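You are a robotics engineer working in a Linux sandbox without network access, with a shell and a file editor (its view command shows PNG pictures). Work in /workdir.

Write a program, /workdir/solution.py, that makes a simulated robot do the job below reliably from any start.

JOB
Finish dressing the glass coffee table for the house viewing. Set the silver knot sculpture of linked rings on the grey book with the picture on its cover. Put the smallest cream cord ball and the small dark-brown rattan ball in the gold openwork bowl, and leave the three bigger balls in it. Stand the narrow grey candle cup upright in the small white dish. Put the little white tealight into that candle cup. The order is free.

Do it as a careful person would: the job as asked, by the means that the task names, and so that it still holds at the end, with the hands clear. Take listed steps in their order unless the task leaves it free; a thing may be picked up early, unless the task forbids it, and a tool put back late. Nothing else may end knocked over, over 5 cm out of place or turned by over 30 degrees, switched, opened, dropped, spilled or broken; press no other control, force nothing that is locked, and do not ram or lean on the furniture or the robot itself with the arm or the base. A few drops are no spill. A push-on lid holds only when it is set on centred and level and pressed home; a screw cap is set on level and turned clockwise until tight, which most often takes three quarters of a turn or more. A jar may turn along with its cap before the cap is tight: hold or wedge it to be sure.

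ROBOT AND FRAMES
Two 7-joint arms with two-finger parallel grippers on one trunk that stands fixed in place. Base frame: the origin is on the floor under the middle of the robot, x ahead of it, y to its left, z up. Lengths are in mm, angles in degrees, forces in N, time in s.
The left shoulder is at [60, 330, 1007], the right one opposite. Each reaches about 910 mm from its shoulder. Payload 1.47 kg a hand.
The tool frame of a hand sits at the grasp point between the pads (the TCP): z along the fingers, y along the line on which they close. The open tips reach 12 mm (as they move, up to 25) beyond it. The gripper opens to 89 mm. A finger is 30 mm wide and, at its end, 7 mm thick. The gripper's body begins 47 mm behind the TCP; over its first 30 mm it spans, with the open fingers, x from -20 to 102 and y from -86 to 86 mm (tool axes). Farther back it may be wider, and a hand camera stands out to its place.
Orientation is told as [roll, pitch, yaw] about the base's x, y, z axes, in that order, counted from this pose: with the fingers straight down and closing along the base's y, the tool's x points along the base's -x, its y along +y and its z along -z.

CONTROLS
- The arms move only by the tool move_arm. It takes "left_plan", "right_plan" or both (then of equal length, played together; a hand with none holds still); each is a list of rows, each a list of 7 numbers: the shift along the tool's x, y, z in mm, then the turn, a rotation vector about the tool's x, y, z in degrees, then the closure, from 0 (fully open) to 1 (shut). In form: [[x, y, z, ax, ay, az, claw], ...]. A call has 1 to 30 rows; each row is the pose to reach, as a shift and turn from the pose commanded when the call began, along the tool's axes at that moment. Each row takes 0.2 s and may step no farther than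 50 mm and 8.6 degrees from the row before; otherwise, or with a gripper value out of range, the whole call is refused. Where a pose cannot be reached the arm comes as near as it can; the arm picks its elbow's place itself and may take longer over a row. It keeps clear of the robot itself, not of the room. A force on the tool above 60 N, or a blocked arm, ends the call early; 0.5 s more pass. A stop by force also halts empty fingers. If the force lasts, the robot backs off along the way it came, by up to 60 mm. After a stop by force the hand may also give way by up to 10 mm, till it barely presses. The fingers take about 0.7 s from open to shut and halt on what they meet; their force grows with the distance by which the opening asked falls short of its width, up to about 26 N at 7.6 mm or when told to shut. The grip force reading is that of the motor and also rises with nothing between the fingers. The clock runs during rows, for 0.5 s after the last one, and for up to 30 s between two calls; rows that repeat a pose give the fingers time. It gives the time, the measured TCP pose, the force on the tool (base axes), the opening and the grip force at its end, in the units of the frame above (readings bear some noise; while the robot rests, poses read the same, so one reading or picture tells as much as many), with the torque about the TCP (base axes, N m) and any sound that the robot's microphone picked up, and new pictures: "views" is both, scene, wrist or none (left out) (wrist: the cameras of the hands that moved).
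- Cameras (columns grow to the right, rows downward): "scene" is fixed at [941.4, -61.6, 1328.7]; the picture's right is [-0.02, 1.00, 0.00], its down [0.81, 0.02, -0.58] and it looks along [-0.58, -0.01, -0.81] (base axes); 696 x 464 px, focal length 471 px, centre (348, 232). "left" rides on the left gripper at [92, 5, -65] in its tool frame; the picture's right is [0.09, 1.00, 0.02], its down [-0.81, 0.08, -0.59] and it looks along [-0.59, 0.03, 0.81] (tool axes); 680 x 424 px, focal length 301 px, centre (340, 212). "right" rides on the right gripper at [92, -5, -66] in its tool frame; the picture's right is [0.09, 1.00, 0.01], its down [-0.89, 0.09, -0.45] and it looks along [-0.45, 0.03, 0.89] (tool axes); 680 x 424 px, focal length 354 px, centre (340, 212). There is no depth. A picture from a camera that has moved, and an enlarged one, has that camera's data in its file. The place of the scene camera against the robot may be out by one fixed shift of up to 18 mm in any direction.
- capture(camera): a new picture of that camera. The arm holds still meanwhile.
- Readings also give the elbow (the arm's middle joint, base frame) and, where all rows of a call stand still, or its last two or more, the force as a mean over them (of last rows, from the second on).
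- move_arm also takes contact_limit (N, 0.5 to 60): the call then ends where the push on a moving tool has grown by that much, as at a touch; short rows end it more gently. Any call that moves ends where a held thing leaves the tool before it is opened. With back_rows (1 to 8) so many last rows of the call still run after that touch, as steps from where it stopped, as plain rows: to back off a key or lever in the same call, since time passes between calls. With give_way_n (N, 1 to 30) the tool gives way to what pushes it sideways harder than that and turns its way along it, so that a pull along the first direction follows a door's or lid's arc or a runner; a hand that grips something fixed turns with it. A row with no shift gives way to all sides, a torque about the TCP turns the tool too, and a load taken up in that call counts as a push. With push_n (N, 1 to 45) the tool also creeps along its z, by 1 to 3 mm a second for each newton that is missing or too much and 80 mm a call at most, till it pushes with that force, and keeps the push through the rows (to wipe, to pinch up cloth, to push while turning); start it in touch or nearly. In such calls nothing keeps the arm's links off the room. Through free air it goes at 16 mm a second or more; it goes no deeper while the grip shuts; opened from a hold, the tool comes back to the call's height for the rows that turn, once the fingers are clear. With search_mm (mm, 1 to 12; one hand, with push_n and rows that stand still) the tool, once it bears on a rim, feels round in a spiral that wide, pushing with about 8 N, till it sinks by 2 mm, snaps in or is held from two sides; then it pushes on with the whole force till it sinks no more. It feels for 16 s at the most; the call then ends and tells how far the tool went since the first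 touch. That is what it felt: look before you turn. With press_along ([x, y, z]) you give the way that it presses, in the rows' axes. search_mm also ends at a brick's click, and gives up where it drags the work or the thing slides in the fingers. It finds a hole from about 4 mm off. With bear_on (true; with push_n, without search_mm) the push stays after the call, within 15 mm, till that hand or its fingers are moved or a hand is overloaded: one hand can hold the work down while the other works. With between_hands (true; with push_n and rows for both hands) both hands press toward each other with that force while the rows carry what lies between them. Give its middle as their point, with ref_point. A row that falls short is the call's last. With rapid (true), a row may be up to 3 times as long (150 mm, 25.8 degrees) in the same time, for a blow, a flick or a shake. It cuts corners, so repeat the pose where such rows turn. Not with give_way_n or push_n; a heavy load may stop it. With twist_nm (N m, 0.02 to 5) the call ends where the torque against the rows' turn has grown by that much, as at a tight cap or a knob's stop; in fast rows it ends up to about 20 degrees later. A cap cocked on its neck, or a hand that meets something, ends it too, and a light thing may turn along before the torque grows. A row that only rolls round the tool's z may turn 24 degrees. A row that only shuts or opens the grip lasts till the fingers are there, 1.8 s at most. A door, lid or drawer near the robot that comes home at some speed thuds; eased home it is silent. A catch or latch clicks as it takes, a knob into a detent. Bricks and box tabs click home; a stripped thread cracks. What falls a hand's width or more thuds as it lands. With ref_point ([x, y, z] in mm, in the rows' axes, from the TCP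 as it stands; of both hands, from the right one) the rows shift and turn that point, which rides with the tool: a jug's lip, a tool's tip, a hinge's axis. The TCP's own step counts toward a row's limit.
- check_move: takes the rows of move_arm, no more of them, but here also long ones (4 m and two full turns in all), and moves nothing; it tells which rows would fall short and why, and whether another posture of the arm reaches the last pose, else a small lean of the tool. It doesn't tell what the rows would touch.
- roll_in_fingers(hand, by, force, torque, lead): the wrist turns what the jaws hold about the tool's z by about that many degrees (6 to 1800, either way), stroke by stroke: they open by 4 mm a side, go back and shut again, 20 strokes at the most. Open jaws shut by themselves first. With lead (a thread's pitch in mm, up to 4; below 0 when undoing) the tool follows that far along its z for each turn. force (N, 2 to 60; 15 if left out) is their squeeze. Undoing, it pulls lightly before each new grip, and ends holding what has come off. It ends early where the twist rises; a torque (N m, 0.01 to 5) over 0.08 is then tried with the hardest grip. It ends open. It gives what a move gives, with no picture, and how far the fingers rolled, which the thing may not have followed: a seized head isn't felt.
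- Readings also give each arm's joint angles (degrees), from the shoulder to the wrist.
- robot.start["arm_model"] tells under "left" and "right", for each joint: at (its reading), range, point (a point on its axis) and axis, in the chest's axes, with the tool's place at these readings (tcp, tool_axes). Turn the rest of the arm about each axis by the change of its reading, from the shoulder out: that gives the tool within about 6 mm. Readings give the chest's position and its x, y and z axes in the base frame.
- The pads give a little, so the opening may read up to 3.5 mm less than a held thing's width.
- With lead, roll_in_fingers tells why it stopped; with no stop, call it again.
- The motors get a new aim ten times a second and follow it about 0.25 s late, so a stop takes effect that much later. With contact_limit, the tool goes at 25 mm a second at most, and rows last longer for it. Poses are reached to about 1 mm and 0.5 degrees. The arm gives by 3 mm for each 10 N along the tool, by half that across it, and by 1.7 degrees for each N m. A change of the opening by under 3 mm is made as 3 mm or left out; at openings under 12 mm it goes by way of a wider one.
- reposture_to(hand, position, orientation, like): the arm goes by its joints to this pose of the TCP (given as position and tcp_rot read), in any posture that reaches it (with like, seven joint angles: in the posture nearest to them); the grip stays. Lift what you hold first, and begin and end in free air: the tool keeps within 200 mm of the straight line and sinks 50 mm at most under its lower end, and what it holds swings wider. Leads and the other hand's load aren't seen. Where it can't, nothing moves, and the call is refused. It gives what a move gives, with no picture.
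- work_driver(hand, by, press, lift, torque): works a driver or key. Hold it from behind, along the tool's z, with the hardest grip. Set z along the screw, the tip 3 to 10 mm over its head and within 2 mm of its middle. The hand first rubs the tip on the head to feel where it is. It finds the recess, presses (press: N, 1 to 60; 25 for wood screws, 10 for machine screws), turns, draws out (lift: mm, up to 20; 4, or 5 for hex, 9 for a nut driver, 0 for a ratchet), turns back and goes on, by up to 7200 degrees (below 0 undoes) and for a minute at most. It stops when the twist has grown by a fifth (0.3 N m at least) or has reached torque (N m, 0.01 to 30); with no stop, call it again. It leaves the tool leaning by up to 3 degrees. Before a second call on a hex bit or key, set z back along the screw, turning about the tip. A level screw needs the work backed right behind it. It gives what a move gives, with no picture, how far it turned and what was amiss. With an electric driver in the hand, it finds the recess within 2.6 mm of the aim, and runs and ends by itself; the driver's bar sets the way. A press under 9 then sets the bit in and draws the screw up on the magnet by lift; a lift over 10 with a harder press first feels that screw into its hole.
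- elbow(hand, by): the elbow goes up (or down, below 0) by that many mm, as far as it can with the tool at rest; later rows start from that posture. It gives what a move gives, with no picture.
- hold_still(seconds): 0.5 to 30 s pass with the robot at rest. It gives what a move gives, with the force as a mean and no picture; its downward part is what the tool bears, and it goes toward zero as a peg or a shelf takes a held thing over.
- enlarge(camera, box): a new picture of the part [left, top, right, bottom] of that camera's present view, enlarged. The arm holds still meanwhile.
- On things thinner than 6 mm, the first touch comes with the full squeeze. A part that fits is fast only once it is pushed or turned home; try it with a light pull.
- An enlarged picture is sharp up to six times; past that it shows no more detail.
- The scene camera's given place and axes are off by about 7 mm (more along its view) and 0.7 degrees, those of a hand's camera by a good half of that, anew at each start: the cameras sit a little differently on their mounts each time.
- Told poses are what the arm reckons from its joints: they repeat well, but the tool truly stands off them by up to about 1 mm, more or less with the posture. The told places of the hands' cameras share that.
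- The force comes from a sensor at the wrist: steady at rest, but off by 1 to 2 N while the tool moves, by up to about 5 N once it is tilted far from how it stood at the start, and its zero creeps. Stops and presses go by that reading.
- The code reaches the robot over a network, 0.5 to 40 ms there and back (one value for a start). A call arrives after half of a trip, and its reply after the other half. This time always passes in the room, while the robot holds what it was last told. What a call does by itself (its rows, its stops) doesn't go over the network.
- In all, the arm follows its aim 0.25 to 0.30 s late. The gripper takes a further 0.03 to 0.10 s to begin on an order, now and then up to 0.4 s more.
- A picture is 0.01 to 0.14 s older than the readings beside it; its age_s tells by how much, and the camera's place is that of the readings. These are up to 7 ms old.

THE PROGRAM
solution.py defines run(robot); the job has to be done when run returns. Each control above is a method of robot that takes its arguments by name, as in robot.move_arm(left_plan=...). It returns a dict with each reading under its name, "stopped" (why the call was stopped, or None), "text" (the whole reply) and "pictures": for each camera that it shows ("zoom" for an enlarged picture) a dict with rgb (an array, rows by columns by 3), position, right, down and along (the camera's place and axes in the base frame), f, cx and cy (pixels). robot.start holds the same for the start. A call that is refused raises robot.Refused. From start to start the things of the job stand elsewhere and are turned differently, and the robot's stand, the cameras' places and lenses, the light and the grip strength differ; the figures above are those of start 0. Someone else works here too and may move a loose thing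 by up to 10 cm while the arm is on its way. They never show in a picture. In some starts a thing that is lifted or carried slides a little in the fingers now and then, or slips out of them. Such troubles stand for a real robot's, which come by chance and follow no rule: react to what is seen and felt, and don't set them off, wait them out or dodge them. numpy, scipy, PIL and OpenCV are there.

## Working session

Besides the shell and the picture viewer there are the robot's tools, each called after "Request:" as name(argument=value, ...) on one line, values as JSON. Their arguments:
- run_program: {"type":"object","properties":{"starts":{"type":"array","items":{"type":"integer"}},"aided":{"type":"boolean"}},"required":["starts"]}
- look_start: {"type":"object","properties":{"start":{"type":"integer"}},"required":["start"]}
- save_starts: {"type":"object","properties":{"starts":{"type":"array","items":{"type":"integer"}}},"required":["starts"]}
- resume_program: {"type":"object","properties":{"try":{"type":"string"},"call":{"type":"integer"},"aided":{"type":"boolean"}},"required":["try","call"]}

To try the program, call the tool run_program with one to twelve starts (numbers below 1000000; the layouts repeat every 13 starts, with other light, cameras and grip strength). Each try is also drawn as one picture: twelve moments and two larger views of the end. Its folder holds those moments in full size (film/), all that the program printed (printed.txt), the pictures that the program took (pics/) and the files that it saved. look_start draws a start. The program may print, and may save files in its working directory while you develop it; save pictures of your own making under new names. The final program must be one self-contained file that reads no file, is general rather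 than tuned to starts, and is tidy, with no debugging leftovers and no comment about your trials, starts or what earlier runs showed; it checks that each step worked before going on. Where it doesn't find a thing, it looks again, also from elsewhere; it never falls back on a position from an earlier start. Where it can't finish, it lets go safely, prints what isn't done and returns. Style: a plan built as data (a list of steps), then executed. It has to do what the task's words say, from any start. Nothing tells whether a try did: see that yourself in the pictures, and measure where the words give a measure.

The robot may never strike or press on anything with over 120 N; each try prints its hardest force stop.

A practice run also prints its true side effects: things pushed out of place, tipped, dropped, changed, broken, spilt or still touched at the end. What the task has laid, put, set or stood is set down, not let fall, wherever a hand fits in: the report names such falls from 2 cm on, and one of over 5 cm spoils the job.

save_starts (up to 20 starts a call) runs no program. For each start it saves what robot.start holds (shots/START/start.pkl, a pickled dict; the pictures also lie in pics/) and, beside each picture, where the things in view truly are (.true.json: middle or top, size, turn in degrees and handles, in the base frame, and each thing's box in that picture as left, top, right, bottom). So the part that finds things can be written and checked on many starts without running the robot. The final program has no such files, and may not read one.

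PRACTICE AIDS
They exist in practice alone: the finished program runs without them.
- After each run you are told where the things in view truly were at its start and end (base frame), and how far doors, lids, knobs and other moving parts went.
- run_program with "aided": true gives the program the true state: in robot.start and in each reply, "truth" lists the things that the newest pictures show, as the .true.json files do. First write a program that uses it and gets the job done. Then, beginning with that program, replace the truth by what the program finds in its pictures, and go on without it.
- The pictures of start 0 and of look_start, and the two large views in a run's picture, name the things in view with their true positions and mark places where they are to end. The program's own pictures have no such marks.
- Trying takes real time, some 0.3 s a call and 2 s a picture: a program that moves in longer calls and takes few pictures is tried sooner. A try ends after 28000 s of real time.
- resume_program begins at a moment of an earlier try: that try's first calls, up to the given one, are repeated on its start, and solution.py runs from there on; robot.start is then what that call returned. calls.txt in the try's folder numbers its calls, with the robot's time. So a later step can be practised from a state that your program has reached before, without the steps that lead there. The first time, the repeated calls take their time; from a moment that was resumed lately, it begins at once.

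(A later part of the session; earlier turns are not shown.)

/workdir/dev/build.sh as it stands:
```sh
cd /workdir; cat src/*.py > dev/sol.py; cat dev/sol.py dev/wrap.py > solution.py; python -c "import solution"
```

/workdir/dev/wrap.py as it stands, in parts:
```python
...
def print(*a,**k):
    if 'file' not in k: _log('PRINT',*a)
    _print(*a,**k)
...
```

```bash
cd /workdir && d=$(ls -d runs/032*); sed 's/  */ /g; s/ E .*//' $d/joints.txt | cut -c1-170 | head -24; sed 's/  */ /g' $d/log.txt | grep -v " fit \|TRUTH moved" | cut -c1-200; cp dev/sol.py solution.py
```

```text
3 move l [332.2 184.6 463. ] spin-2 lean[20. 0.] spare31 J [-4, 71, 16, 125, -171, 34, 140]
4 move l [331.2 185. 575. ] spin-2 lean[20. 0.] spare31 J [-7, 49, 21, 141, -164, 27, 140]
5 move l [683.1 176.4 578.3] spin5 lean[20. -0.] spare114 J [22, 97, -46, 26, -125, -45, 171]
8 move l [683.5 176.9 578.3] spin5 lean[20. 0.] spare114 J [22, 97, -45, 26, -125, -45, 170]
9 move l [683.5 176.7 591. ] spin5 lean[21. 0.] spare119 J [26, 91, -45, 40, -120, -42, 162]
10 move l [683.9 175.8 575.2] spin5 lean[21. 0.] spare112 J [23, 98, -52, 28, -117, -46, 168]
11 move l [333.2 185.6 491.3] spin-2 lean[20. 0.] spare35 J [-9, 67, 20, 130, -168, 33, 134]
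13 move l [333.2 185.3 454.5] spin-2 lean[20. 0.] spare33 J [-10, 75, 19, 124, -170, 35, 134]
14 move l [333.3 184.7 450.9] spin-2 lean[20. 0.] spare32 J [-8, 75, 18, 124, -170, 35, 135]
15 move l [333.3 184.7 450.9] spin-2 lean[20. 0.] spare32 J [-8, 75, 18, 124, -170, 35, 135]
16 move l [332.3 185.5 597. ] spin-2 lean[20. 0.] spare31 J [-12, 45, 25, 144, -161, 26, 134]
17 move l [332.3 185.5 596.7] spin-2 lean[20. 0.] spare31 J [-12, 45, 25, 144, -161, 26, 134]
18 move l [331.3 185.4 680.4] spin-2 lean[20. 0.] spare30 J [-14, 25, 30, 150, -154, 13, 135]
19 repo l [399.8 480.1 759.6] spin0 lean[0. 0.] spare189 J [-26, 7, 2, 150, 0, 23, 0]
 8 248.2 !! left hand out of reach, approached as far as the arm can row 1 (row 1: the arm is stretched; short by 18.0 mm and 1.0 degrees)
 11 254.8 rest [333. 185. 450.7] station
 14 261.3 stop: stopped in row 9 (left hand): the force on the tool changed by as much as was asked; the commanded pose now li ([333.3, 184.7, 450.9], [-0.7, 1.1, 0.0])
 17 265.4 PRINT setback the left arm fell short
 19 270.4 END cpu 1
```

```bash
cd /workdir && sh dev/build.sh && cp dev/sol.py solution.py && rm -rf dev/src_v3 && cp -r src dev/src_v3 && awk 'length>120' solution.py; tail -14 solution.py; md5sum solution.py
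```

```text
            self.make_way()
        except self.robot.Refused as trouble:
            print(f"the hands stay above the table: {trouble}")


def run(robot):
    job = Job(robot)
    for step in PLAN + PLAN:  # the second round mends what has been disturbed meanwhile
        if not job.is_done(step):
            job.carry_out(step)
    job.withdraw()
    for step in PLAN:
        if not job.is_done(step):
            print(f"not done: {step.text}")
a4eab95f7446ada1f7ec25b1a876edde  solution.py
```

Request:
run_program(starts=[212,213,214,215,216,217,218,219,220,221,222,223])

```text
start 212: the program ran to its end; ended at 1859 s after 1096 calls; force stops 0; side effects: ball was dropped, not set down; small cotton cord ball was let fall 16 cm into its place; picture: runs/033_start212/film.png
truly, at the start (base frame, mm): knot sculpture middle [478.0, -313.0, 442.0], turned -2.0 degrees; grey design book middle [475.0, -87.0, 447.0], turned -83.0 degrees; small cotton cord ball middle [664.0, 41.0, 428.0], turned -92.0 degrees; openwork bowl top [460.0, 260.0, 426.0], turned -116.0 degrees; small rattan ball middle [300.0, 14.0, 427.0], turned 9.0 degrees; narrow candle cup middle [664.0, -252.0, 440.0], turned 80.0 degrees; trinket dish top [271.0, -167.0, 405.0], turned -92.0 degrees; tealight middle [674.0, -146.0, 406.0], turned 18.0 degrees; votive top [664.0, -252.0, 402.0], turned 80.0 degrees; medium twine ball middle [493.0, 225.0, 470.0], turned -119.0 degrees; grey design book cover middle [477.0, -87.0, 457.0], turned to -0.0 degrees (shut 0.0, open 175.0); trinket dish middle [271.0, -167.0, 409.0], turned -92.0 degrees; medium cotton cord ball middle [414.0, 249.0, 471.0], turned -113.0 degrees; openwork bowl middle [460.0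, 260.0, 466.0], turned -116.0 degrees; black photo book cover middle [489.0, -98.0, 435.0], turned to -0.0 degrees (shut 0.0, open 175.0); medium cotton cord ball middle [476.0, 306.0, 472.0], turned -121.0 degrees
truly, at the end (base frame, mm): knot sculpture middle [473.0, -86.0, 503.0], turned 107.0 degrees; grey design book middle [475.0, -87.0, 447.0], turned -83.0 degrees; small cotton cord ball middle [609.0, 238.0, 429.0], turned -151.0 degrees; small rattan ball middle [542.0, 279.0, 485.0], turned 74.0 degrees; narrow candle cup middle [272.0, -167.0, 447.0], turned 110.0 degrees; trinket dish top [271.0, -167.0, 405.0], turned -92.0 degrees; votive top [272.0, -167.0, 409.0], turned 110.0 degrees; medium cotton cord ball middle [476.0, 306.0, 472.0], turned -122.0 degrees; medium cotton cord ball middle [413.0, 249.0, 471.0], turned -113.0 degrees; openwork bowl middle [460.0, 260.0, 466.0], turned -116.0 degrees; medium twine ball middle [493.0, 225.0, 470.0], turned -119.0 degrees
truly, parts that move: grey design book cover turns from 0 (shut) to 175 (open) degrees: -0 at the start, -0 to -0 on the way, -0 at the end; black photo book cover turns from 0 (shut) to 175 (open) degrees: -0 at the start, -0 to -0 on the way, -0 at the end
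put the small cord ball in the bowl: the fingers did not close on the cord ball
put the small cord ball in the bowl: the fingers did not close on the cord ball
put the small cord ball in the bowl: the fingers did not close on the cord ball
put the small cord ball in the bowl: the left arm was stopped (stopped in row 5 (left hand): the held thing left the tool; the commanded pose is now the measured one)
put the small cord ball in the bowl: neither arm can bring the cord ball there
put the small cord ball in the bowl: neither arm can bring the cord ball there
put the small cord ball in the bowl: neither arm can bring the cord ball there
put the small cord ball in the bowl: the cord ball is not to be seen
put the small cord ball in the bowl: neither arm can bring the cord ball there
put the small cord ball in the bowl: neither arm can bring the cord ball there
put the small cord ball in the bowl: neither arm can bring the cord ball there
put the small cord ball in the bowl: the cord ball is not to be seen
put the small cord ball in the bowl: neither arm can bring the cord ball there
put the small cord ball in the bowl: neither arm can bring the cord ball there
put the small cord ball in the bowl: neither arm can bring the cord ball there
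put the small cord ball in the bowl: neither arm can bring the cord ball there
not done: put the small cord ball in the bowl

start 213: the program ran to its end; ended at 988 s after 658 calls; force stops 0; side effects: none; picture: runs/033_start213/film.png
truly, at the start (base frame, mm): knot sculpture middle [495.0, -246.0, 431.0], turned 1.0 degrees; grey design book middle [476.0, -49.0, 436.0], turned -85.0 degrees; small cotton cord ball middle [663.0, 58.0, 420.0], turned 174.0 degrees; small rattan ball middle [289.0, 62.0, 419.0], turned 173.0 degrees; narrow candle cup middle [680.0, -137.0, 431.0], turned -72.0 degrees; trinket dish top [290.0, -190.0, 397.0], turned -81.0 degrees; tealight middle [688.0, -30.0, 397.0], turned 78.0 degrees; votive top [680.0, -137.0, 393.0], turned -72.0 degrees; medium twine ball middle [471.0, 273.0, 462.0], turned -138.0 degrees; medium cotton cord ball middle [483.0, 355.0, 463.0], turned -141.0 degrees; openwork bowl middle [452.0, 317.0, 458.0], turned -135.0 degrees; medium cotton cord ball middle [404.0, 322.0, 462.0], turned -133.0 degrees
truly, at the end (base frame, mm): knot sculpture middle [476.0, -48.0, 489.0], turned 105.0 degrees; grey design book middle [475.0, -49.0, 436.0], turned -85.0 degrees; small cotton cord ball middle [402.0, 251.0, 477.0], turned -114.0 degrees; small rattan ball middle [535.0, 306.0, 476.0], turned -144.0 degrees; narrow candle cup middle [289.0, -190.0, 438.0], turned -73.0 degrees; trinket dish top [290.0, -190.0, 397.0], turned -81.0 degrees; tealight middle [292.0, -190.0, 408.0], turned 71.0 degrees; votive top [289.0, -190.0, 400.0], turned -73.0 degrees; medium cotton cord ball middle [482.0, 355.0, 463.0], turned -141.0 degrees; medium cotton cord ball middle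 [403.0, 323.0, 462.0], turned -133.0 degrees; openwork bowl middle [452.0, 317.0, 458.0], turned -135.0 degrees; medium twine ball middle [470.0, 273.0, 462.0], turned -139.0 degrees
truly, parts that move: black photo book cover turns from 0 (shut) to 175 (open) degrees: -0 at the start, -0 to -0 on the way, -0 at the end; grey design book cover turns from 0 (shut) to 175 (open) degrees: -0 at the start, -0 to -0 on the way, -0 at the end
stand the candle cup in the dish: the right arm fell short
stand the candle cup in the dish: the right arm fell short
stand the candle cup in the dish: the right arm fell short
stand the candle cup in the dish: the right arm fell short
stand the candle cup in the dish: the candle cup is not where it was

start 214: the program ran to its end; ended at 447 s after 291 calls; force stops 0; side effects: none; picture: runs/033_start214/film.png
truly, at the start (base frame, mm): knot sculpture middle [530.0, -289.0, 448.0], turned -4.0 degrees; grey design book middle [522.0, -93.0, 453.0], turned -81.0 degrees; small cotton cord ball middle [732.0, 61.0, 436.0], turned -93.0 degrees; small rattan ball middle [296.0, 29.0, 436.0], turned 142.0 degrees; narrow candle cup middle [724.0, -281.0, 448.0], turned -17.0 degrees; trinket dish top [311.0, -85.0, 413.0], turned -106.0 degrees; tealight middle [706.0, -184.0, 414.0], turned -161.0 degrees; votive top [724.0, -281.0, 410.0], turned -17.0 degrees; grey design book cover middle [524.0, -93.0, 462.0], turned to -0.0 degrees (shut 0.0, open 175.0); black photo book cover middle [514.0, -86.0, 441.0], turned to -0.0 degrees (shut 0.0, open 175.0); black photo book middle [516.0, -86.0, 424.0], turned 89.0 degrees; medium cotton cord ball middle [535.0, 250.0, 480.0], turned 65.0 degrees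; medium cotton cord ball middle [591.0, 313.0, 479.0], turned 72.0 degrees; trinket dish middle [311.0, -85.0, 417.0], turned -106.0 degrees; openwork bowl middle [546.0, 297.0, 474.0], turned 70.0 degrees; medium twine ball middle [510.0, 328.0, 478.0], turned 67.0 degrees
truly, at the end (base frame, mm): knot sculpture middle [523.0, -93.0, 505.0], turned 98.0 degrees; grey design book middle [522.0, -93.0, 453.0], turned -81.0 degrees; small cotton cord ball middle [561.0, 380.0, 494.0], turned -25.0 degrees; small rattan ball middle [607.0, 246.0, 492.0], turned 149.0 degrees; narrow candle cup middle [311.0, -86.0, 455.0], turned 23.0 degrees; trinket dish top [311.0, -85.0, 413.0], turned -106.0 degrees; tealight middle [312.0, -85.0, 425.0], turned -131.0 degrees; votive top [311.0, -86.0, 417.0], turned 23.0 degrees; medium twine ball middle [510.0, 331.0, 478.0], turned 68.0 degrees; openwork bowl middle [546.0, 300.0, 474.0], turned 71.0 degrees; medium cotton cord ball middle [591.0, 316.0, 479.0], turned 73.0 degrees; medium cotton cord ball middle [535.0, 252.0, 480.0], turned 65.0 degrees
truly, parts that move: grey design book cover turns from 0 (shut) to 175 (open) degrees: -0 at the start, -0 to -0 on the way, -0 at the end; black photo book cover turns from 0 (shut) to 175 (open) degrees: -0 at the start, -0 to -0 on the way, -0 at the end

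start 215: the program ran to its end; ended at 1410 s after 938 calls; force stops 0; side effects: ball on the floor; picture: runs/033_start215/film.png
truly, at the start (base frame, mm): knot sculpture middle [465.0, -263.0, 423.0], turned -7.0 degrees; grey design book middle [475.0, -64.0, 428.0], turned -93.0 degrees; small cotton cord ball middle [684.0, 63.0, 409.0], turned -96.0 degrees; small rattan ball middle [315.0, 155.0, 408.0], turned -96.0 degrees; narrow candle cup middle [634.0, -280.0, 420.0], turned -97.0 degrees; tealight middle [640.0, -58.0, 387.0], turned -71.0 degrees; votive top [634.0, -280.0, 383.0], turned -97.0 degrees; grey design book cover middle [476.0, -64.0, 438.0], turned to -0.0 degrees (shut 0.0, open 175.0); black photo book cover middle [480.0, -40.0, 416.0], turned to -0.0 degrees (shut 0.0, open 175.0); black photo book middle [481.0, -40.0, 398.0], turned 93.0 degrees; medium cotton cord ball middle [533.0, 296.0, 451.0], turned 127.0 degrees; trinket dish middle [274.0, -44.0, 390.0], turned 6.0 degrees; openwork bowl middle [498.0, 327.0, 445.0], turned 132.0 degrees; medium twine ball middle [455.0, 311.0, 449.0], turned 129.0 degrees; medium cotton cord ball middle [505.0, 373.0, 450.0], turned 134.0 degrees; glass coffee table middle [482.0, 109.0, 189.0], turned -96.0 degrees
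truly, at the end (base frame, mm): knot sculpture middle [474.0, -62.0, 483.0], turned 107.0 degrees; grey design book middle [475.0, -64.0, 428.0], turned -93.0 degrees; small cotton cord ball middle [863.0, 166.0, 29.0], turned 76.0 degrees; small rattan ball middle [573.0, 354.0, 461.0], turned -61.0 degrees; narrow candle cup middle [275.0, -43.0, 427.0], turned -56.0 degrees; trinket dish top [274.0, -44.0, 386.0], turned 6.0 degrees; votive top [275.0, -43.0, 390.0], turned -56.0 degrees; medium cotton cord ball middle [505.0, 373.0, 450.0], turned 134.0 degrees; medium twine ball middle [455.0, 311.0, 449.0], turned 129.0 degrees; openwork bowl middle [498.0, 327.0, 445.0], turned 132.0 degrees; medium cotton cord ball middle [533.0, 296.0, 451.0], turned 126.0 degrees
truly, parts that move: grey design book cover turns from 0 (shut) to 175 (open) degrees: -0 at the start, -0 to -0 on the way, -0 at the end; black photo book cover turns from 0 (shut) to 175 (open) degrees: -0 at the start, -0 to -0 on the way, -0 at the end
put the small cord ball in the bowl: the fingers did not close on the cord ball
put the small cord ball in the bowl: the cord ball is not to be seen
put the small cord ball in the bowl: the cord ball is not to be seen
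put the small cord ball in the bowl: the cord ball is not to be seen
put the small cord ball in the bowl: the cord ball is not to be seen
put the small cord ball in the bowl: the cord ball is not to be seen
put the small cord ball in the bowl: the cord ball is not to be seen
put the small cord ball in the bowl: the cord ball is not to be seen
put the small cord ball in the bowl: the cord ball is not to be seen
put the small cord ball in the bowl: the cord ball is not to be seen
put the small cord ball in the bowl: the cord ball is not to be seen
put the small cord ball in the bowl: the cord ball is not to be seen
put the small cord ball in the bowl: the cord ball is not to be seen
put the small cord ball in the bowl: the cord ball is not to be seen
put the small cord ball in the bowl: the cord ball is not to be seen
put the small cord ball in the bowl: the cord ball is not to be seen
not done: put the small cord ball in the bowl

start 216: the program ran to its end; ended at 404 s after 261 calls; force stops 0; side effects: none; picture: runs/033_start216/film.png
truly, at the start (base frame, mm): knot sculpture middle [534.0, -301.0, 435.0], turned 2.0 degrees; grey design book middle [510.0, -108.0, 440.0], turned -162.0 degrees; small cotton cord ball middle [712.0, -59.0, 424.0], turned -64.0 degrees; openwork bowl top [480.0, 246.0, 422.0], turned 9.0 degrees; small rattan ball middle [253.0, 11.0, 423.0], turned 100.0 degrees; narrow candle cup middle [707.0, -290.0, 435.0], turned -88.0 degrees; trinket dish top [309.0, -202.0, 401.0], turned 77.0 degrees; tealight middle [724.0, -198.0, 401.0], turned 83.0 degrees; votive top [707.0, -290.0, 397.0], turned -88.0 degrees; medium cotton cord ball middle [516.0, 213.0, 466.0], turned 11.0 degrees; openwork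 bowl middle [480.0, 246.0, 462.0], turned 9.0 degrees; grey design book cover middle [511.0, -109.0, 450.0], turned to -0.0 degrees (shut 0.0, open 175.0); medium cotton cord ball middle [433.0, 233.0, 467.0], turned 3.0 degrees; black photo book cover middle [522.0, -92.0, 428.0], turned to -0.0 degrees (shut 0.0, open 175.0); medium twine ball middle [491.0, 292.0, 466.0], turned 5.0 degrees; black photo book middle [523.0, -93.0, 411.0], turned 9.0 degrees
truly, at the end (base frame, mm): knot sculpture middle [510.0, -107.0, 493.0], turned 48.0 degrees; grey design book middle [510.0, -108.0, 440.0], turned -162.0 degrees; small cotton cord ball middle [460.0, 165.0, 483.0], turned -14.0 degrees; small rattan ball middle [420.0, 304.0, 479.0], turned 114.0 degrees; narrow candle cup middle [309.0, -201.0, 442.0], turned -50.0 degrees; trinket dish top [309.0, -202.0, 401.0], turned 77.0 degrees; tealight middle [311.0, -199.0, 412.0], turned 103.0 degrees; votive top [309.0, -201.0, 404.0], turned -50.0 degrees; medium twine ball middle [491.0, 291.0, 465.0], turned 6.0 degrees; medium cotton cord ball middle [432.0, 232.0, 468.0], turned -10.0 degrees; openwork bowl middle [480.0, 245.0, 462.0], turned 9.0 degrees; medium cotton cord ball middle [517.0, 212.0, 467.0], turned 13.0 degrees
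truly, parts that move: grey design book cover turns from 0 (shut) to 175 (open) degrees: -0 at the start, -0 to -0 on the way, -0 at the end; black photo book cover turns from 0 (shut) to 175 (open) degrees: -0 at the start, -0 to -0 on the way, -0 at the end

start 217: the program ran to its end; ended at 440 s after 286 calls; force stops 0; side effects: none; picture: runs/033_start217/film.png
truly, at the start (base frame, mm): knot sculpture middle [394.0, -315.0, 435.0], turned 6.0 degrees; grey design book middle [486.0, -77.0, 440.0], turned 81.0 degrees; small cotton cord ball middle [655.0, 43.0, 422.0], turned -48.0 degrees; openwork bowl top [406.0, 278.0, 420.0], turned 75.0 degrees; small rattan ball middle [249.0, 6.0, 421.0], turned 57.0 degrees; narrow candle cup middle [668.0, -296.0, 433.0], turned -147.0 degrees; trinket dish top [265.0, -167.0, 399.0], turned -85.0 degrees; tealight middle [665.0, -154.0, 399.0], turned 105.0 degrees; votive top [668.0, -296.0, 395.0], turned -147.0 degrees; grey design book cover middle [484.0, -76.0, 450.0], turned to -0.0 degrees (shut 0.0, open 175.0); black photo book cover middle [473.0, -93.0, 427.0], turned to -0.0 degrees (shut 0.0, open 175.0); black photo book middle [475.0, -94.0, 410.0], turned 81.0 degrees; trinket dish middle [265.0, -167.0, 402.0], turned -85.0 degrees; medium cotton cord ball middle [450.0, 298.0, 464.0], turned 77.0 degrees; medium cotton cord ball middle [398.0, 230.0, 466.0], turned 69.0 degrees
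truly, at the end (base frame, mm): knot sculpture middle [484.0, -77.0, 495.0], turned 101.0 degrees; grey design book middle [486.0, -77.0, 440.0], turned 81.0 degrees; small cotton cord ball middle [415.0, 373.0, 480.0], turned 52.0 degrees; small rattan ball middle [469.0, 239.0, 477.0], turned 81.0 degrees; narrow candle cup middle [267.0, -164.0, 441.0], turned -118.0 degrees; trinket dish top [265.0, -167.0, 399.0], turned -85.0 degrees; tealight middle [268.0, -163.0, 410.0], turned 121.0 degrees; votive top [267.0, -164.0, 402.0], turned -118.0 degrees; medium twine ball middle [367.0, 320.0, 464.0], turned 70.0 degrees; medium cotton cord ball middle [449.0, 309.0, 464.0], turned 75.0 degrees; openwork bowl middle [405.0, 291.0, 460.0], turned 74.0 degrees; medium cotton cord ball middle [396.0, 243.0, 466.0], turned 71.0 degrees
truly, parts that move: grey design book cover turns from 0 (shut) to 175 (open) degrees: -0 at the start, -0 to -0 on the way, -0 at the end; black photo book cover turns from 0 (shut) to 175 (open) degrees: -0 at the start, -0 to -0 on the way, -0 at the end
stand the candle cup in the dish: the candle cup is not where it was

start 218: the program ran to its end; ended at 428 s after 291 calls; force stops 0; side effects: none; picture: runs/033_start218/film.png
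truly, at the start (base frame, mm): knot sculpture middle [560.0, -289.0, 432.0], turned -143.0 degrees; grey design book middle [508.0, -83.0, 437.0], turned -168.0 degrees; small cotton cord ball middle [702.0, 25.0, 422.0], turned 62.0 degrees; small rattan ball middle [308.0, 2.0, 421.0], turned 166.0 degrees; narrow candle cup middle [738.0, -150.0, 434.0], turned -143.0 degrees; trinket dish top [333.0, -179.0, 399.0], turned -121.0 degrees; tealight middle [705.0, -60.0, 399.0], turned -1.0 degrees; votive top [738.0, -150.0, 395.0], turned -143.0 degrees; medium cotton cord ball middle [490.0, 278.0, 466.0], turned 174.0 degrees; medium twine ball middle [423.0, 228.0, 465.0], turned 176.0 degrees; openwork bowl middle [441.0, 272.0, 461.0], turned 180.0 degrees; medium cotton cord ball middle [410.0, 310.0, 465.0], turned -178.0 degrees
truly, at the end (base frame, mm): knot sculpture middle [509.0, -81.0, 488.0], turned -139.0 degrees; grey design book middle [508.0, -83.0, 437.0], turned -168.0 degrees; small cotton cord ball middle [472.0, 349.0, 480.0], turned 143.0 degrees; openwork bowl top [441.0, 272.0, 420.0], turned 180.0 degrees; small rattan ball middle [493.0, 205.0, 480.0], turned 168.0 degrees; narrow candle cup middle [333.0, -179.0, 441.0], turned -113.0 degrees; trinket dish top [333.0, -179.0, 399.0], turned -121.0 degrees; tealight middle [331.0, -180.0, 410.0], turned 2.0 degrees; votive top [333.0, -179.0, 402.0], turned -113.0 degrees; medium cotton cord ball middle [410.0, 309.0, 466.0], turned -178.0 degrees; medium cotton cord ball middle [490.0, 277.0, 466.0], turned 168.0 degrees; openwork bowl middle [441.0, 272.0, 461.0], turned 180.0 degrees; medium twine ball middle [423.0, 227.0, 465.0], turned 176.0 degrees
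truly, parts that move: grey design book cover turns from 0 (shut) to 175 (open) degrees: -0 at the start, -0 to -0 on the way, -0 at the end; black photo book cover turns from 0 (shut) to 175 (open) degrees: -0 at the start, -0 to -0 on the way, -0 at the end

start 219: the program ran to its end; ended at 441 s after 291 calls; force stops 0; side effects: none; picture: runs/033_start219/film.png
truly, at the start (base frame, mm): knot sculpture middle [496.0, -241.0, 436.0], turned 0.0 degrees; grey design book middle [478.0, -40.0, 441.0], turned -97.0 degrees; small cotton cord ball middle [683.0, 93.0, 423.0], turned -36.0 degrees; small rattan ball middle [251.0, 48.0, 422.0], turned 114.0 degrees; narrow candle cup middle [670.0, -236.0, 434.0], turned -90.0 degrees; trinket dish top [267.0, -94.0, 399.0], turned -179.0 degrees; tealight middle [683.0, -21.0, 400.0], turned 153.0 degrees; votive top [670.0, -236.0, 396.0], turned -90.0 degrees; grey design book cover middle [480.0, -40.0, 450.0], turned to -0.0 degrees (shut 0.0, open 175.0); medium cotton cord ball middle [485.0, 312.0, 465.0], turned 4.0 degrees; black photo book cover middle [485.0, -21.0, 428.0], turned to -0.0 degrees (shut 0.0, open 175.0); openwork bowl middle [453.0, 348.0, 460.0], turned 2.0 degrees; medium twine ball middle [469.0, 392.0, 464.0], turned -1.0 degrees; black photo book middle [487.0, -21.0, 411.0], turned 89.0 degrees; medium cotton cord ball middle [405.0, 341.0, 466.0], turned -3.0 degrees; trinket dish middle [267.0, -94.0, 403.0], turned -179.0 degrees
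truly, at the end (base frame, mm): knot sculpture middle [477.0, -39.0, 495.0], turned 113.0 degrees; grey design book middle [478.0, -40.0, 441.0], turned -97.0 degrees; small cotton cord ball middle [401.0, 412.0, 480.0], turned -69.0 degrees; small rattan ball middle [532.0, 361.0, 476.0], turned -173.0 degrees; narrow candle cup middle [267.0, -93.0, 441.0], turned -50.0 degrees; trinket dish top [267.0, -94.0, 399.0], turned -179.0 degrees; tealight middle [271.0, -93.0, 411.0], turned 156.0 degrees; votive top [267.0, -93.0, 403.0], turned -50.0 degrees; medium twine ball middle [470.0, 391.0, 464.0], turned -2.0 degrees; medium cotton cord ball middle [406.0, 340.0, 466.0], turned -1.0 degrees; openwork bowl middle [454.0, 348.0, 460.0], turned 2.0 degrees; medium cotton cord ball middle [485.0, 310.0, 465.0], turned 4.0 degrees
truly, parts that move: grey design book cover turns from 0 (shut) to 175 (open) degrees: -0 at the start, -0 to -0 on the way, -0 at the end; black photo book cover turns from 0 (shut) to 175 (open) degrees: -0 at the start, -0 to -0 on the way, -0 at the end
put the rattan ball in the bowl: the left arm was stopped (stopped in row 14 (left hand): the arm was blocked (arm near the robot's body); the commanded pose is now the measured one)

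start 220: the program ran to its end; ended at 403 s after 263 calls; force stops 0; side effects: none; picture: runs/033_start220/film.png
truly, at the start (base frame, mm): knot sculpture middle [470.0, -206.0, 425.0], turned 167.0 degrees; grey design book middle [501.0, 17.0, 430.0], turned -95.0 degrees; small cotton cord ball middle [684.0, 105.0, 415.0], turned -94.0 degrees; small rattan ball middle [303.0, 186.0, 414.0], turned -94.0 degrees; narrow candle cup middle [667.0, -218.0, 426.0], turned -31.0 degrees; trinket dish top [273.0, 39.0, 392.0], turned 162.0 degrees; tealight middle [666.0, 17.0, 392.0], turned 126.0 degrees; votive top [667.0, -218.0, 388.0], turned -31.0 degrees; medium cotton cord ball middle [496.0, 299.0, 459.0], turned 90.0 degrees; openwork bowl middle [486.0, 348.0, 454.0], turned 96.0 degrees; medium twine ball middle [440.0, 361.0, 457.0], turned 92.0 degrees; medium cotton cord ball middle [521.0, 382.0, 458.0], turned 98.0 degrees; grey design book cover middle [503.0, 17.0, 439.0], turned to -0.0 degrees (shut 0.0, open 175.0); black photo book cover middle [488.0, 1.0, 418.0], turned to -0.0 degrees (shut 0.0, open 175.0); glass coffee table middle [480.0, 143.0, 195.0], turned -94.0 degrees; black photo book middle [490.0, 1.0, 402.0], turned 83.0 degrees
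truly, at the end (base frame, mm): knot sculpture middle [501.0, 17.0, 482.0], turned 115.0 degrees; grey design book middle [501.0, 17.0, 430.0], turned -95.0 degrees; small cotton cord ball middle [566.0, 323.0, 471.0], turned -93.0 degrees; small rattan ball middle [425.0, 291.0, 472.0], turned 49.0 degrees; narrow candle cup middle [274.0, 40.0, 434.0], turned 19.0 degrees; trinket dish top [273.0, 39.0, 392.0], turned 162.0 degrees; votive top [274.0, 40.0, 395.0], turned 19.0 degrees; medium twine ball middle [442.0, 363.0, 457.0], turned 92.0 degrees; medium cotton cord ball middle [523.0, 383.0, 458.0], turned 98.0 degrees; openwork bowl middle [488.0, 348.0, 454.0], turned 95.0 degrees; medium cotton cord ball middle [497.0, 300.0, 459.0], turned 81.0 degrees
truly, parts that move: grey design book cover turns from 0 (shut) to 175 (open) degrees: -0 at the start, -0 to -0 on the way, -0 at the end; black photo book cover turns from 0 (shut) to 175 (open) degrees: -0 at the start, -0 to -0 on the way, -0 at the end

start 221: the program ran to its end; ended at 344 s after 227 calls; force stops 0; side effects: none; picture: runs/033_start221/film.png
truly, at the start (base frame, mm): knot sculpture middle [464.0, 248.0, 427.0], turned 180.0 degrees; grey design book middle [465.0, 34.0, 431.0], turned -91.0 degrees; small cotton cord ball middle [282.0, -62.0, 415.0], turned 100.0 degrees; small rattan ball middle [667.0, -152.0, 414.0], turned 90.0 degrees; narrow candle cup middle [280.0, 156.0, 426.0], turned -166.0 degrees; trinket dish top [684.0, 161.0, 391.0], turned -170.0 degrees; tealight middle [313.0, 49.0, 391.0], turned -97.0 degrees; medium cotton cord ball middle [540.0, -285.0, 460.0], turned -162.0 degrees; openwork bowl middle [497.0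, -310.0, 454.0], turned -156.0 degrees; medium cotton cord ball middle [452.0, -287.0, 459.0], turned -154.0 degrees; medium twine ball middle [498.0, -359.0, 458.0], turned -159.0 degrees; trinket dish middle [684.0, 161.0, 395.0], turned -170.0 degrees; grey design book cover middle [466.0, 34.0, 441.0], turned to -0.0 degrees (shut 0.0, open 175.0); glass coffee table middle [489.0, -122.0, 194.0], turned 90.0 degrees; black photo book cover middle [476.0, 26.0, 419.0], turned to -0.0 degrees (shut 0.0, open 175.0)
truly, at the end (base frame, mm): knot sculpture middle [465.0, 34.0, 486.0], turned -122.0 degrees; grey design book middle [465.0, 34.0, 431.0], turned -91.0 degrees; small cotton cord ball middle [423.0, -350.0, 475.0], turned 81.0 degrees; small rattan ball middle [571.0, -351.0, 473.0], turned 50.0 degrees; narrow candle cup middle [684.0, 162.0, 434.0], turned -139.0 degrees; trinket dish top [684.0, 161.0, 391.0], turned -170.0 degrees; votive top [684.0, 162.0, 395.0], turned -139.0 degrees; medium twine ball middle [497.0, -357.0, 458.0], turned -160.0 degrees; medium cotton cord ball middle [453.0, -284.0, 459.0], turned -152.0 degrees; openwork bowl middle [497.0, -309.0, 454.0], turned -156.0 degrees; medium cotton cord ball middle [540.0, -284.0, 460.0], turned -168.0 degrees
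truly, parts that move: grey design book cover turns from 0 (shut) to 175 (open) degrees: -0 at the start, -0 to -0 on the way, -0 at the end; black photo book cover turns from 0 (shut) to 175 (open) degrees: -0 at the start, -0 to -0 on the way, -0 at the end

start 222: the program ran to its end; ended at 446 s after 296 calls; force stops 0; side effects: none; picture: runs/033_start222/film.png
truly, at the start (base frame, mm): knot sculpture middle [453.0, -276.0, 430.0], turned -4.0 degrees; grey design book middle [450.0, -72.0, 435.0], turned -91.0 degrees; small cotton cord ball middle [668.0, 160.0, 419.0], turned 0.0 degrees; small rattan ball middle [274.0, 2.0, 418.0], turned -87.0 degrees; narrow candle cup middle [623.0, -176.0, 430.0], turned 69.0 degrees; trinket dish top [260.0, -128.0, 395.0], turned -94.0 degrees; tealight middle [667.0, -34.0, 396.0], turned 32.0 degrees; votive top [623.0, -176.0, 392.0], turned 69.0 degrees; medium cotton cord ball middle [504.0, 318.0, 462.0], turned 81.0 degrees; medium cotton cord ball middle [456.0, 246.0, 463.0], turned 73.0 degrees; openwork bowl middle [461.0, 295.0, 458.0], turned 79.0 degrees; medium twine ball middle [420.0, 321.0, 462.0], turned 75.0 degrees
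truly, at the end (base frame, mm): knot sculpture middle [451.0, -73.0, 488.0], turned 108.0 degrees; grey design book middle [450.0, -72.0, 435.0], turned -91.0 degrees; small cotton cord ball middle [387.0, 255.0, 477.0], turned 25.0 degrees; openwork bowl top [461.0, 295.0, 417.0], turned 79.0 degrees; small rattan ball middle [532.0, 250.0, 476.0], turned -82.0 degrees; narrow candle cup middle [261.0, -128.0, 438.0], turned 101.0 degrees; trinket dish top [260.0, -128.0, 395.0], turned -94.0 degrees; tealight middle [267.0, -127.0, 407.0], turned 62.0 degrees; votive top [261.0, -128.0, 399.0], turned 101.0 degrees; medium twine ball middle [421.0, 320.0, 461.0], turned 76.0 degrees; medium cotton cord ball middle [505.0, 318.0, 462.0], turned 83.0 degrees; openwork bowl middle [461.0, 295.0, 458.0], turned 79.0 degrees; medium cotton cord ball middle [459.0, 245.0, 463.0], turned 69.0 degrees
truly, parts that move: grey design book cover turns from 0 (shut) to 175 (open) degrees: -0 at the start, -0 to -0 on the way, -0 at the end; black photo book cover turns from 0 (shut) to 175 (open) degrees: -0 at the start, -0 to -0 on the way, -0 at the end
stand the candle cup in the dish: the right arm was stopped (stopped in row 4 (right hand): the held thing left the tool; the commanded pose is now the measured one)

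start 223: the program ran to its end; ended at 346 s after 227 calls; force stops 0; side effects: none; picture: runs/033_start223/film.png
truly, at the start (base frame, mm): knot sculpture middle [525.0, 264.0, 435.0], turned 174.0 degrees; grey design book middle [538.0, 71.0, 440.0], turned 85.0 degrees; small cotton cord ball middle [313.0, -74.0, 422.0], turned 84.0 degrees; openwork bowl top [487.0, -288.0, 421.0], turned -149.0 degrees; small rattan ball middle [690.0, -165.0, 422.0], turned 84.0 degrees; narrow candle cup middle [330.0, 251.0, 434.0], turned 75.0 degrees; trinket dish top [742.0, 178.0, 400.0], turned -77.0 degrees; tealight middle [347.0, 78.0, 400.0], turned -11.0 degrees; votive top [330.0, 251.0, 396.0], turned 75.0 degrees; medium cotton cord ball middle [525.0, -259.0, 466.0], turned -154.0 degrees; medium cotton cord ball middle [442.0, -273.0, 465.0], turned -147.0 degrees; grey design book cover middle [537.0, 72.0, 450.0], turned to -0.0 degrees (shut 0.0, open 175.0); openwork bowl middle [487.0, -288.0, 460.0], turned -149.0 degrees; black photo book cover middle [514.0, 51.0, 428.0], turned to -0.0 degrees (shut 0.0, open 175.0); medium twine ball middle [495.0, -335.0, 464.0], turned -152.0 degrees; black photo book middle [512.0, 51.0, 411.0], turned -95.0 degrees
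truly, at the end (base frame, mm): knot sculpture middle [538.0, 71.0, 494.0], turned -126.0 degrees; grey design book middle [538.0, 71.0, 440.0], turned 85.0 degrees; small cotton cord ball middle [426.0, -339.0, 480.0], turned 74.0 degrees; small rattan ball middle [567.0, -316.0, 481.0], turned 63.0 degrees; narrow candle cup middle [741.0, 179.0, 441.0], turned 89.0 degrees; medium twine ball middle [495.0, -335.0, 464.0], turned -153.0 degrees; medium cotton cord ball middle [442.0, -271.0, 465.0], turned -145.0 degrees; openwork bowl middle [487.0, -288.0, 460.0], turned -149.0 degrees; medium cotton cord ball middle [525.0, -259.0, 466.0], turned -154.0 degrees
truly, parts that move: grey design book cover turns from 0 (shut) to 175 (open) degrees: -0 at the start, -0 to -0 on the way, -0 at the end; black photo book cover turns from 0 (shut) to 175 (open) degrees: -0 at the start, -0 to -0 on the way, -0 at the end
```

```bash
cd /workdir; for s in 212 215; do echo == $s; sed -n 78,104p runs/033_start$s/calls.txt | tr '\n' ';'; echo; ls runs/033_start$s/pics/*.png | xargs -n1 basename | sed -n 20,60p | tr '\n' ' '; done; cat dev/sheet.py
```

```text
== 212
78 139.8 s move_arm;79 140.9 s hold_still;80 140.9 s capture;81 143.7 s move_arm;82 144.7 s hold_still;83 144.7 s capture;84 147.0 s move_arm;85 148.9 s reposture_to;86 151.9 s move_arm;87 152.9 s hold_still;88 152.9 s capture;89 154.4 s move_arm;90 155.4 s hold_still;91 155.4 s capture;92 156.6 s move_arm;93 157.4 s move_arm;94 161.2 s move_arm;95 163.1 s move_arm;96 164.1 s move_arm;97 166.2 s move_arm;98 167.6 s move_arm;99 170.1 s move_arm;100 171.1 s hold_still;101 171.2 s capture;102 174.1 s move_arm;103 175.1 s hold_still;104 175.1 s capture;
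076_left.png 082_left.png 094_left.png 098_left.png 1002_left.png 1005_left.png 1008_left.png 1011_left.png 1014_left.png 1017_left.png 101_left.png 1022_right.png 1025_right.png 1028_right.png 1031_right.png 1034_right.png 1037_right.png 1040_right.png 1046_left.png 1049_left.png 1052_left.png 1057_left.png 1060_left.png 1063_left.png 1066_left.png 1069_left.png 1072_left.png 1075_left.png 107_left.png 1080_right.png 1083_right.png 1086_right.png 1089_right.png 1092_right.png 1095_right.png 1098_right.png 1104_left.png 1107_left.png 110_left.png 1110_left.png 1115_left.png == 215
78 138.7 s move_arm;79 139.7 s hold_still;80 139.7 s capture;81 142.4 s move_arm;82 143.4 s hold_still;83 143.4 s capture;84 145.9 s move_arm;85 147.9 s reposture_to;86 151.7 s move_arm;87 152.7 s hold_still;88 152.7 s capture;89 154.8 s move_arm;90 155.8 s hold_still;91 155.8 s capture;92 157.1 s move_arm;93 158.0 s move_arm;94 161.7 s move_arm;95 163.7 s move_arm;96 165.3 s move_arm;97 167.4 s move_arm;98 168.7 s move_arm;99 172.1 s move_arm;100 173.1 s hold_still;101 173.1 s capture;102 175.9 s move_arm;103 176.9 s hold_still;104 176.9 s capture;
075_left.png 081_left.png 094_left.png 097_left.png 101_left.png 107_left.png 110_left.png 122_left.png 125_left.png 128_left.png 134_left.png 137_left.png 141_left.png 144_left.png 147_left.png 151_left.png 154_left.png 160_right.png 163_right.png 166_right.png 169_right.png 173_right.png 176_right.png 179_right.png 185_left.png 188_left.png 191_left.png 195_left.png 198_left.png 201_left.png 205_left.png 210_right.png 213_right.png 216_right.png 220_right.png 223_right.png 226_right.png 229_right.png 235_left.png 238_left.png 241_left.png import sys
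from PIL import Image, ImageDraw
def sheet(files, out, cols=2, scale=1.0):
    ims=[Image.open(f).convert('RGB') if isinstance(f,str) else Image.fromarray(f) for f in files]
    ims=[i.resize((int(i.width*scale),int(i.height*scale)),Image.LANCZOS) for i in ims]
    w=max(i.width for i in ims); h=max(i.height for i in ims)
    rows=(len(ims)+cols-1)//cols
    S=Image.new('RGB',(w*cols,h*rows))
    for k,i in enumerate(ims):
        if isinstance(files[k],str): ImageDraw.Draw(i).text((3,3),'/'.join(files[k].split('/')[-3::2]),fill=(255,255,0))
        S.paste(i,(w*(k%cols),h*(k//cols)))
    S.save(out)
if __name__=='__main__':
    sheet(sys.argv[4:],sys.argv[1],int(sys.argv[2]),float(sys.argv[3]))
```

View /workdir/runs/033_start212/film.png

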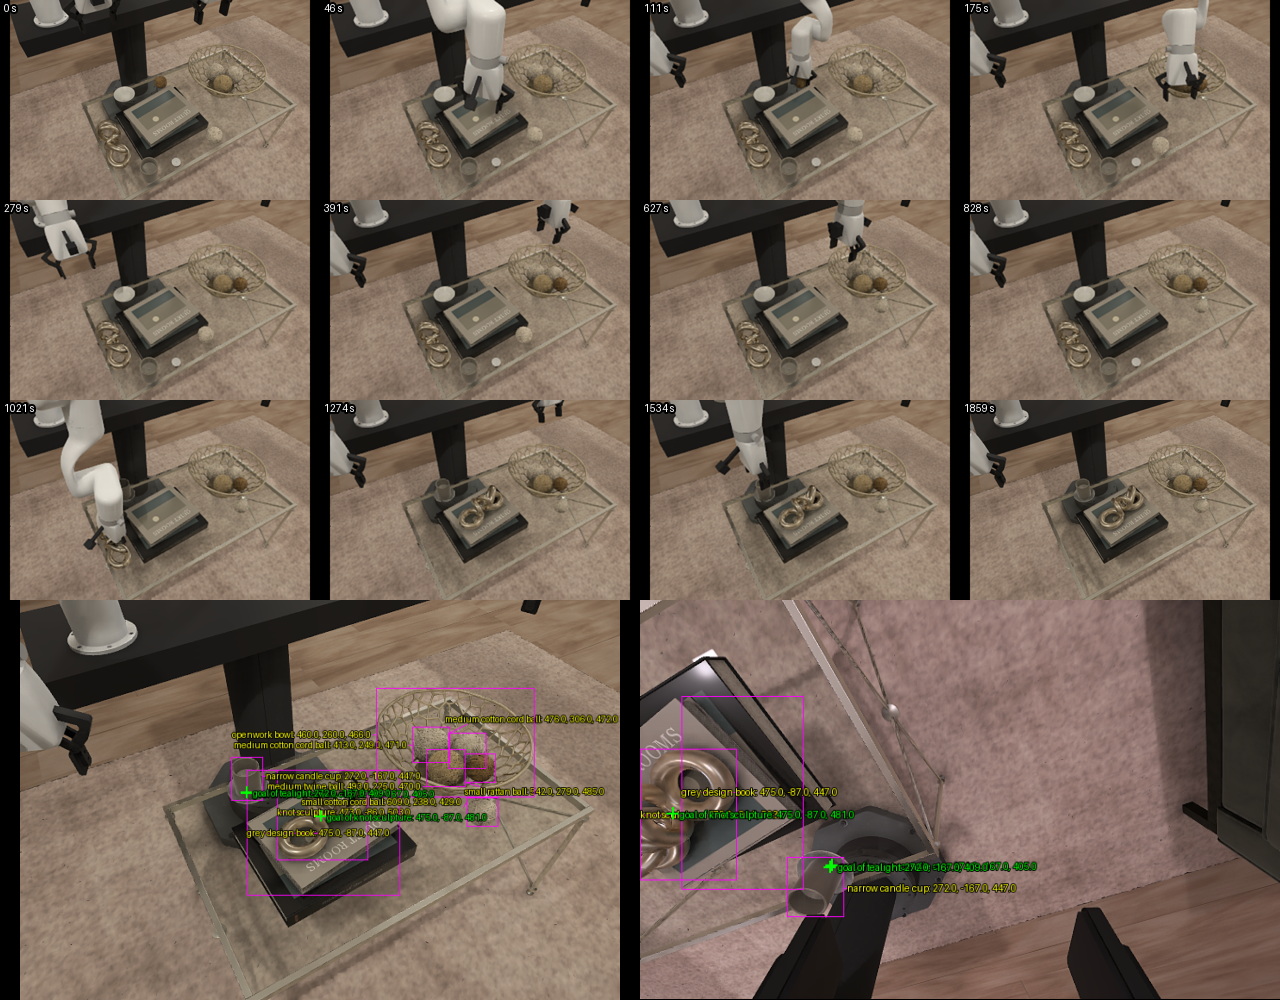

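```bash
cd /workdir && grep -h "picked.*ball" runs/018*/log.txt runs/022*/log.txt runs/025*/log.txt | sed 's/  */ /g' | awk '{printf "%s:%s%s F%s; ", $8,$5,$6,$7}'; cat > solution.py <<'EOF'
def run(robot):
    r = robot.start
    T = lambda r: [t["centre"] for t in r.get("truth") or [] if t["name"] == "small cotton cord ball"]
    print(r["left_position"], r["left_tcp_rot"], r["left_width"], r["left_finger_force"], r["left_contact_force"], T(r))
    r = robot.capture(camera="left"); print(T(r))
    w = robot.start["left_width"]
    for o in (w - 4, w - 8, w - 12, w - 16, 0):
        r = robot.move_arm(left_plan=[[0, 0, 0, 0, 0, 0, 1 - o / 89]] * 2)
        print(round(o, 1), r["left_width"], r["left_finger_force"], T(r))
EOF
```

```text
rattan:62.0/59.3 F21.5; cord:45.2/61.4 F7.1; rattan:62.7/61.5 F24.0; cord:47.2/64.0 F6.5; rattan:63.5/62.2 F27.5; cord:48.0/64.5 F5.9; rattan:62.3/61.0 F27.9; cord:47.6/63.5 F5.1; rattan:63.3/61.5 F23.5; cord:48.3/64.4 F8.1; rattan:62.0/61.0 F27.9; cord:47.5/63.5 F7.2; rattan:62.9/61.5 F27.8; cord:47.1/64.1 F5.2; rattan:62.5/61.2 F24.2; cord:47.4/63.6 F4.7; cord:47.7/63.6 F5.3; rattan:62.3/61.3 F27.5; cord:46.5/63.6 F5.3; rattan:60.9/60.9 F28.1; cord:47.7/63.4 F8.9; rattan:65.9/63.8 F27.9; cord:50.4/66.4 F6.8; rattan:62.9/62.6 F28.3; cord:48.1/64.0 F7.3; rattan:62.0/60.9 F26.3; cord:47.6/63.3 F6.1; rattan:62.7/62.0 F28.1; cord:47.5/64.3 F7.4; rattan:64.0/61.5 F27.9; cord:47.6/63.8 F8.5; rattan:62.9/61.6 F28.0; cord:47.2/63.7 F6.1; rattan:62.4/60.9 F28.0; cord:46.4/63.7 F5.6; cord:46.8/63.7 F5.1; rattan:62.2/58.9 F27.8; cord:44.8/61.6 F6.1; rattan:62.3/60.9 F20.8; cord:46.7/63.4 F5.0; rattan:63.6/62.1 F27.3; cord:47.2/64.7 F5.1; cord:48.0/64.7 F6.4; rattan:62.4/61.1 F27.8; cord:46.1/63.4 F5.1; rattan:63.2/62.1 F28.0; cord:47.6/64.6 F5.6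; rattan:62.4/61.2 F24.2; cord:48.0/63.7 F5.3; rattan:61.2/60.3 F24.4; cord:47.9/63.7 F9.0; 
```

Request:
resume_program(try="033_start212", call=95, aided=true)

```text
start 212: the program ran to its end; ended at 171 s after 6 calls; force stops 0; side effects: ball is still touched; picture: runs/034_start212/film.png
truly, at the start (base frame, mm): knot sculpture middle [478.0, -313.0, 442.0], turned -2.0 degrees; grey design book middle [475.0, -87.0, 447.0], turned -83.0 degrees; small cotton cord ball middle [664.0, 41.0, 428.0], turned -92.0 degrees; openwork bowl top [460.0, 260.0, 426.0], turned -116.0 degrees; small rattan ball middle [300.0, 14.0, 427.0], turned 9.0 degrees; narrow candle cup middle [664.0, -252.0, 440.0], turned 80.0 degrees; trinket dish top [271.0, -167.0, 405.0], turned -92.0 degrees; tealight middle [674.0, -146.0, 406.0], turned 18.0 degrees; votive top [664.0, -252.0, 402.0], turned 80.0 degrees; medium twine ball middle [493.0, 225.0, 470.0], turned -119.0 degrees; grey design book cover middle [477.0, -87.0, 457.0], turned to -0.0 degrees (shut 0.0, open 175.0); trinket dish middle [271.0, -167.0, 409.0], turned -92.0 degrees; medium cotton cord ball middle [414.0, 249.0, 471.0], turned -113.0 degrees; openwork bowl middle [460.0, 260.0, 466.0], turned -116.0 degrees; black photo book cover middle [489.0, -98.0, 435.0], turned to -0.0 degrees (shut 0.0, open 175.0); medium cotton cord ball middle [476.0, 306.0, 472.0], turned -121.0 degrees
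truly, at the end (base frame, mm): knot sculpture middle [478.0, -313.0, 442.0], turned -2.0 degrees; grey design book middle [475.0, -87.0, 447.0], turned -83.0 degrees; small cotton cord ball middle [668.0, 39.0, 428.0], turned -91.0 degrees; small rattan ball middle [542.0, 279.0, 485.0], turned 74.0 degrees; narrow candle cup middle [664.0, -252.0, 440.0], turned 80.0 degrees; trinket dish top [271.0, -167.0, 405.0], turned -92.0 degrees; tealight middle [674.0, -146.0, 406.0], turned 18.0 degrees; votive top [664.0, -252.0, 402.0], turned 80.0 degrees; glass coffee table middle [463.0, 67.0, 204.0], turned -92.0 degrees; black photo book middle [491.0, -98.0, 417.0], turned 91.0 degrees; black photo book cover middle [489.0, -98.0, 435.0], turned to -0.0 degrees (shut 0.0, open 175.0); grey design book cover middle [477.0, -87.0, 457.0], turned to -0.0 degrees (shut 0.0, open 175.0); openwork bowl middle [460.0, 260.0, 466.0], turned -116.0 degrees; medium cotton cord ball middle [476.0, 306.0, 472.0], turned -122.0 degrees; trinket dish middle [271.0, -167.0, 409.0], turned -92.0 degrees
truly, parts that move: grey design book cover turns from 0 (shut) to 175 (open) degrees: -0 at the start, -0 to -0 on the way, -0 at the end; black photo book cover turns from 0 (shut) to 175 (open) degrees: -0 at the start, -0 to -0 on the way, -0 at the end
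[663.4, 42.7, 436.3] [0.1, 20.2, 150.0] 44.9 6.5 [-1.8, 1.1, 3.9] [[666.0, 40.0, 428.0]]
[[666.0, 40.0, 428.0]]
40.9 43.2 7.3 [[667.0, 39.0, 428.0]]
36.9 40.4 12.0 [[667.0, 39.0, 428.0]]
32.9 37.6 14.5 [[667.0, 39.0, 428.0]]
28.9 35.6 20.0 [[668.0, 39.0, 428.0]]
0 34.1 23.8 [[668.0, 39.0, 428.0]]
```

Request:
resume_program(try="033_start215", call=95, aided=true)

```text
start 215: the program ran to its end; ended at 171 s after 6 calls; force stops 0; side effects: ball is still touched; picture: runs/035_start215/film.png
truly, at the start (base frame, mm): knot sculpture middle [465.0, -263.0, 423.0], turned -7.0 degrees; grey design book middle [475.0, -64.0, 428.0], turned -93.0 degrees; small cotton cord ball middle [684.0, 63.0, 409.0], turned -96.0 degrees; small rattan ball middle [315.0, 155.0, 408.0], turned -96.0 degrees; narrow candle cup middle [634.0, -280.0, 420.0], turned -97.0 degrees; tealight middle [640.0, -58.0, 387.0], turned -71.0 degrees; votive top [634.0, -280.0, 383.0], turned -97.0 degrees; grey design book cover middle [476.0, -64.0, 438.0], turned to -0.0 degrees (shut 0.0, open 175.0); black photo book cover middle [480.0, -40.0, 416.0], turned to -0.0 degrees (shut 0.0, open 175.0); black photo book middle [481.0, -40.0, 398.0], turned 93.0 degrees; medium cotton cord ball middle [533.0, 296.0, 451.0], turned 127.0 degrees; trinket dish middle [274.0, -44.0, 390.0], turned 6.0 degrees; openwork bowl middle [498.0, 327.0, 445.0], turned 132.0 degrees; medium twine ball middle [455.0, 311.0, 449.0], turned 129.0 degrees; medium cotton cord ball middle [505.0, 373.0, 450.0], turned 134.0 degrees; glass coffee table middle [482.0, 109.0, 189.0], turned -96.0 degrees
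truly, at the end (base frame, mm): knot sculpture middle [465.0, -263.0, 423.0], turned -7.0 degrees; grey design book middle [475.0, -64.0, 428.0], turned -93.0 degrees; small cotton cord ball middle [686.0, 61.0, 409.0], turned -97.0 degrees; small rattan ball middle [573.0, 354.0, 461.0], turned -61.0 degrees; narrow candle cup middle [634.0, -280.0, 420.0], turned -97.0 degrees; trinket dish top [274.0, -44.0, 386.0], turned 6.0 degrees; tealight middle [640.0, -58.0, 387.0], turned -71.0 degrees; glass coffee table middle [483.0, 109.0, 189.0], turned -96.0 degrees; black photo book middle [481.0, -40.0, 398.0], turned 93.0 degrees; black photo book cover middle [480.0, -40.0, 416.0], turned to -0.0 degrees (shut 0.0, open 175.0); grey design book cover middle [476.0, -64.0, 438.0], turned to -0.0 degrees (shut 0.0, open 175.0); openwork bowl middle [498.0, 327.0, 445.0], turned 132.0 degrees; medium twine ball middle [455.0, 311.0, 449.0], turned 129.0 degrees; medium cotton cord ball middle [505.0, 373.0, 450.0], turned 134.0 degrees; trinket dish middle [274.0, -44.0, 390.0], turned 6.0 degrees
truly, parts that move: grey design book cover turns from 0 (shut) to 175 (open) degrees: -0 at the start, -0 to -0 on the way, -0 at the end; black photo book cover turns from 0 (shut) to 175 (open) degrees: -0 at the start, -0 to -0 on the way, -0 at the end
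[683.2, 64.3, 420.4] [10.2, 20.2, 179.9] 42.4 1.5 [-1.9, 2.3, 6.6] [[686.0, 61.0, 409.0]]
[[686.0, 61.0, 409.0]]
38.4 41.3 7.4 [[685.0, 61.0, 409.0]]
34.4 38.3 10.8 [[685.0, 61.0, 409.0]]
30.4 35.1 14.3 [[685.0, 61.0, 409.0]]
26.4 33.5 19.5 [[686.0, 61.0, 409.0]]
0 32.4 24.5 [[686.0, 61.0, 409.0]]
```

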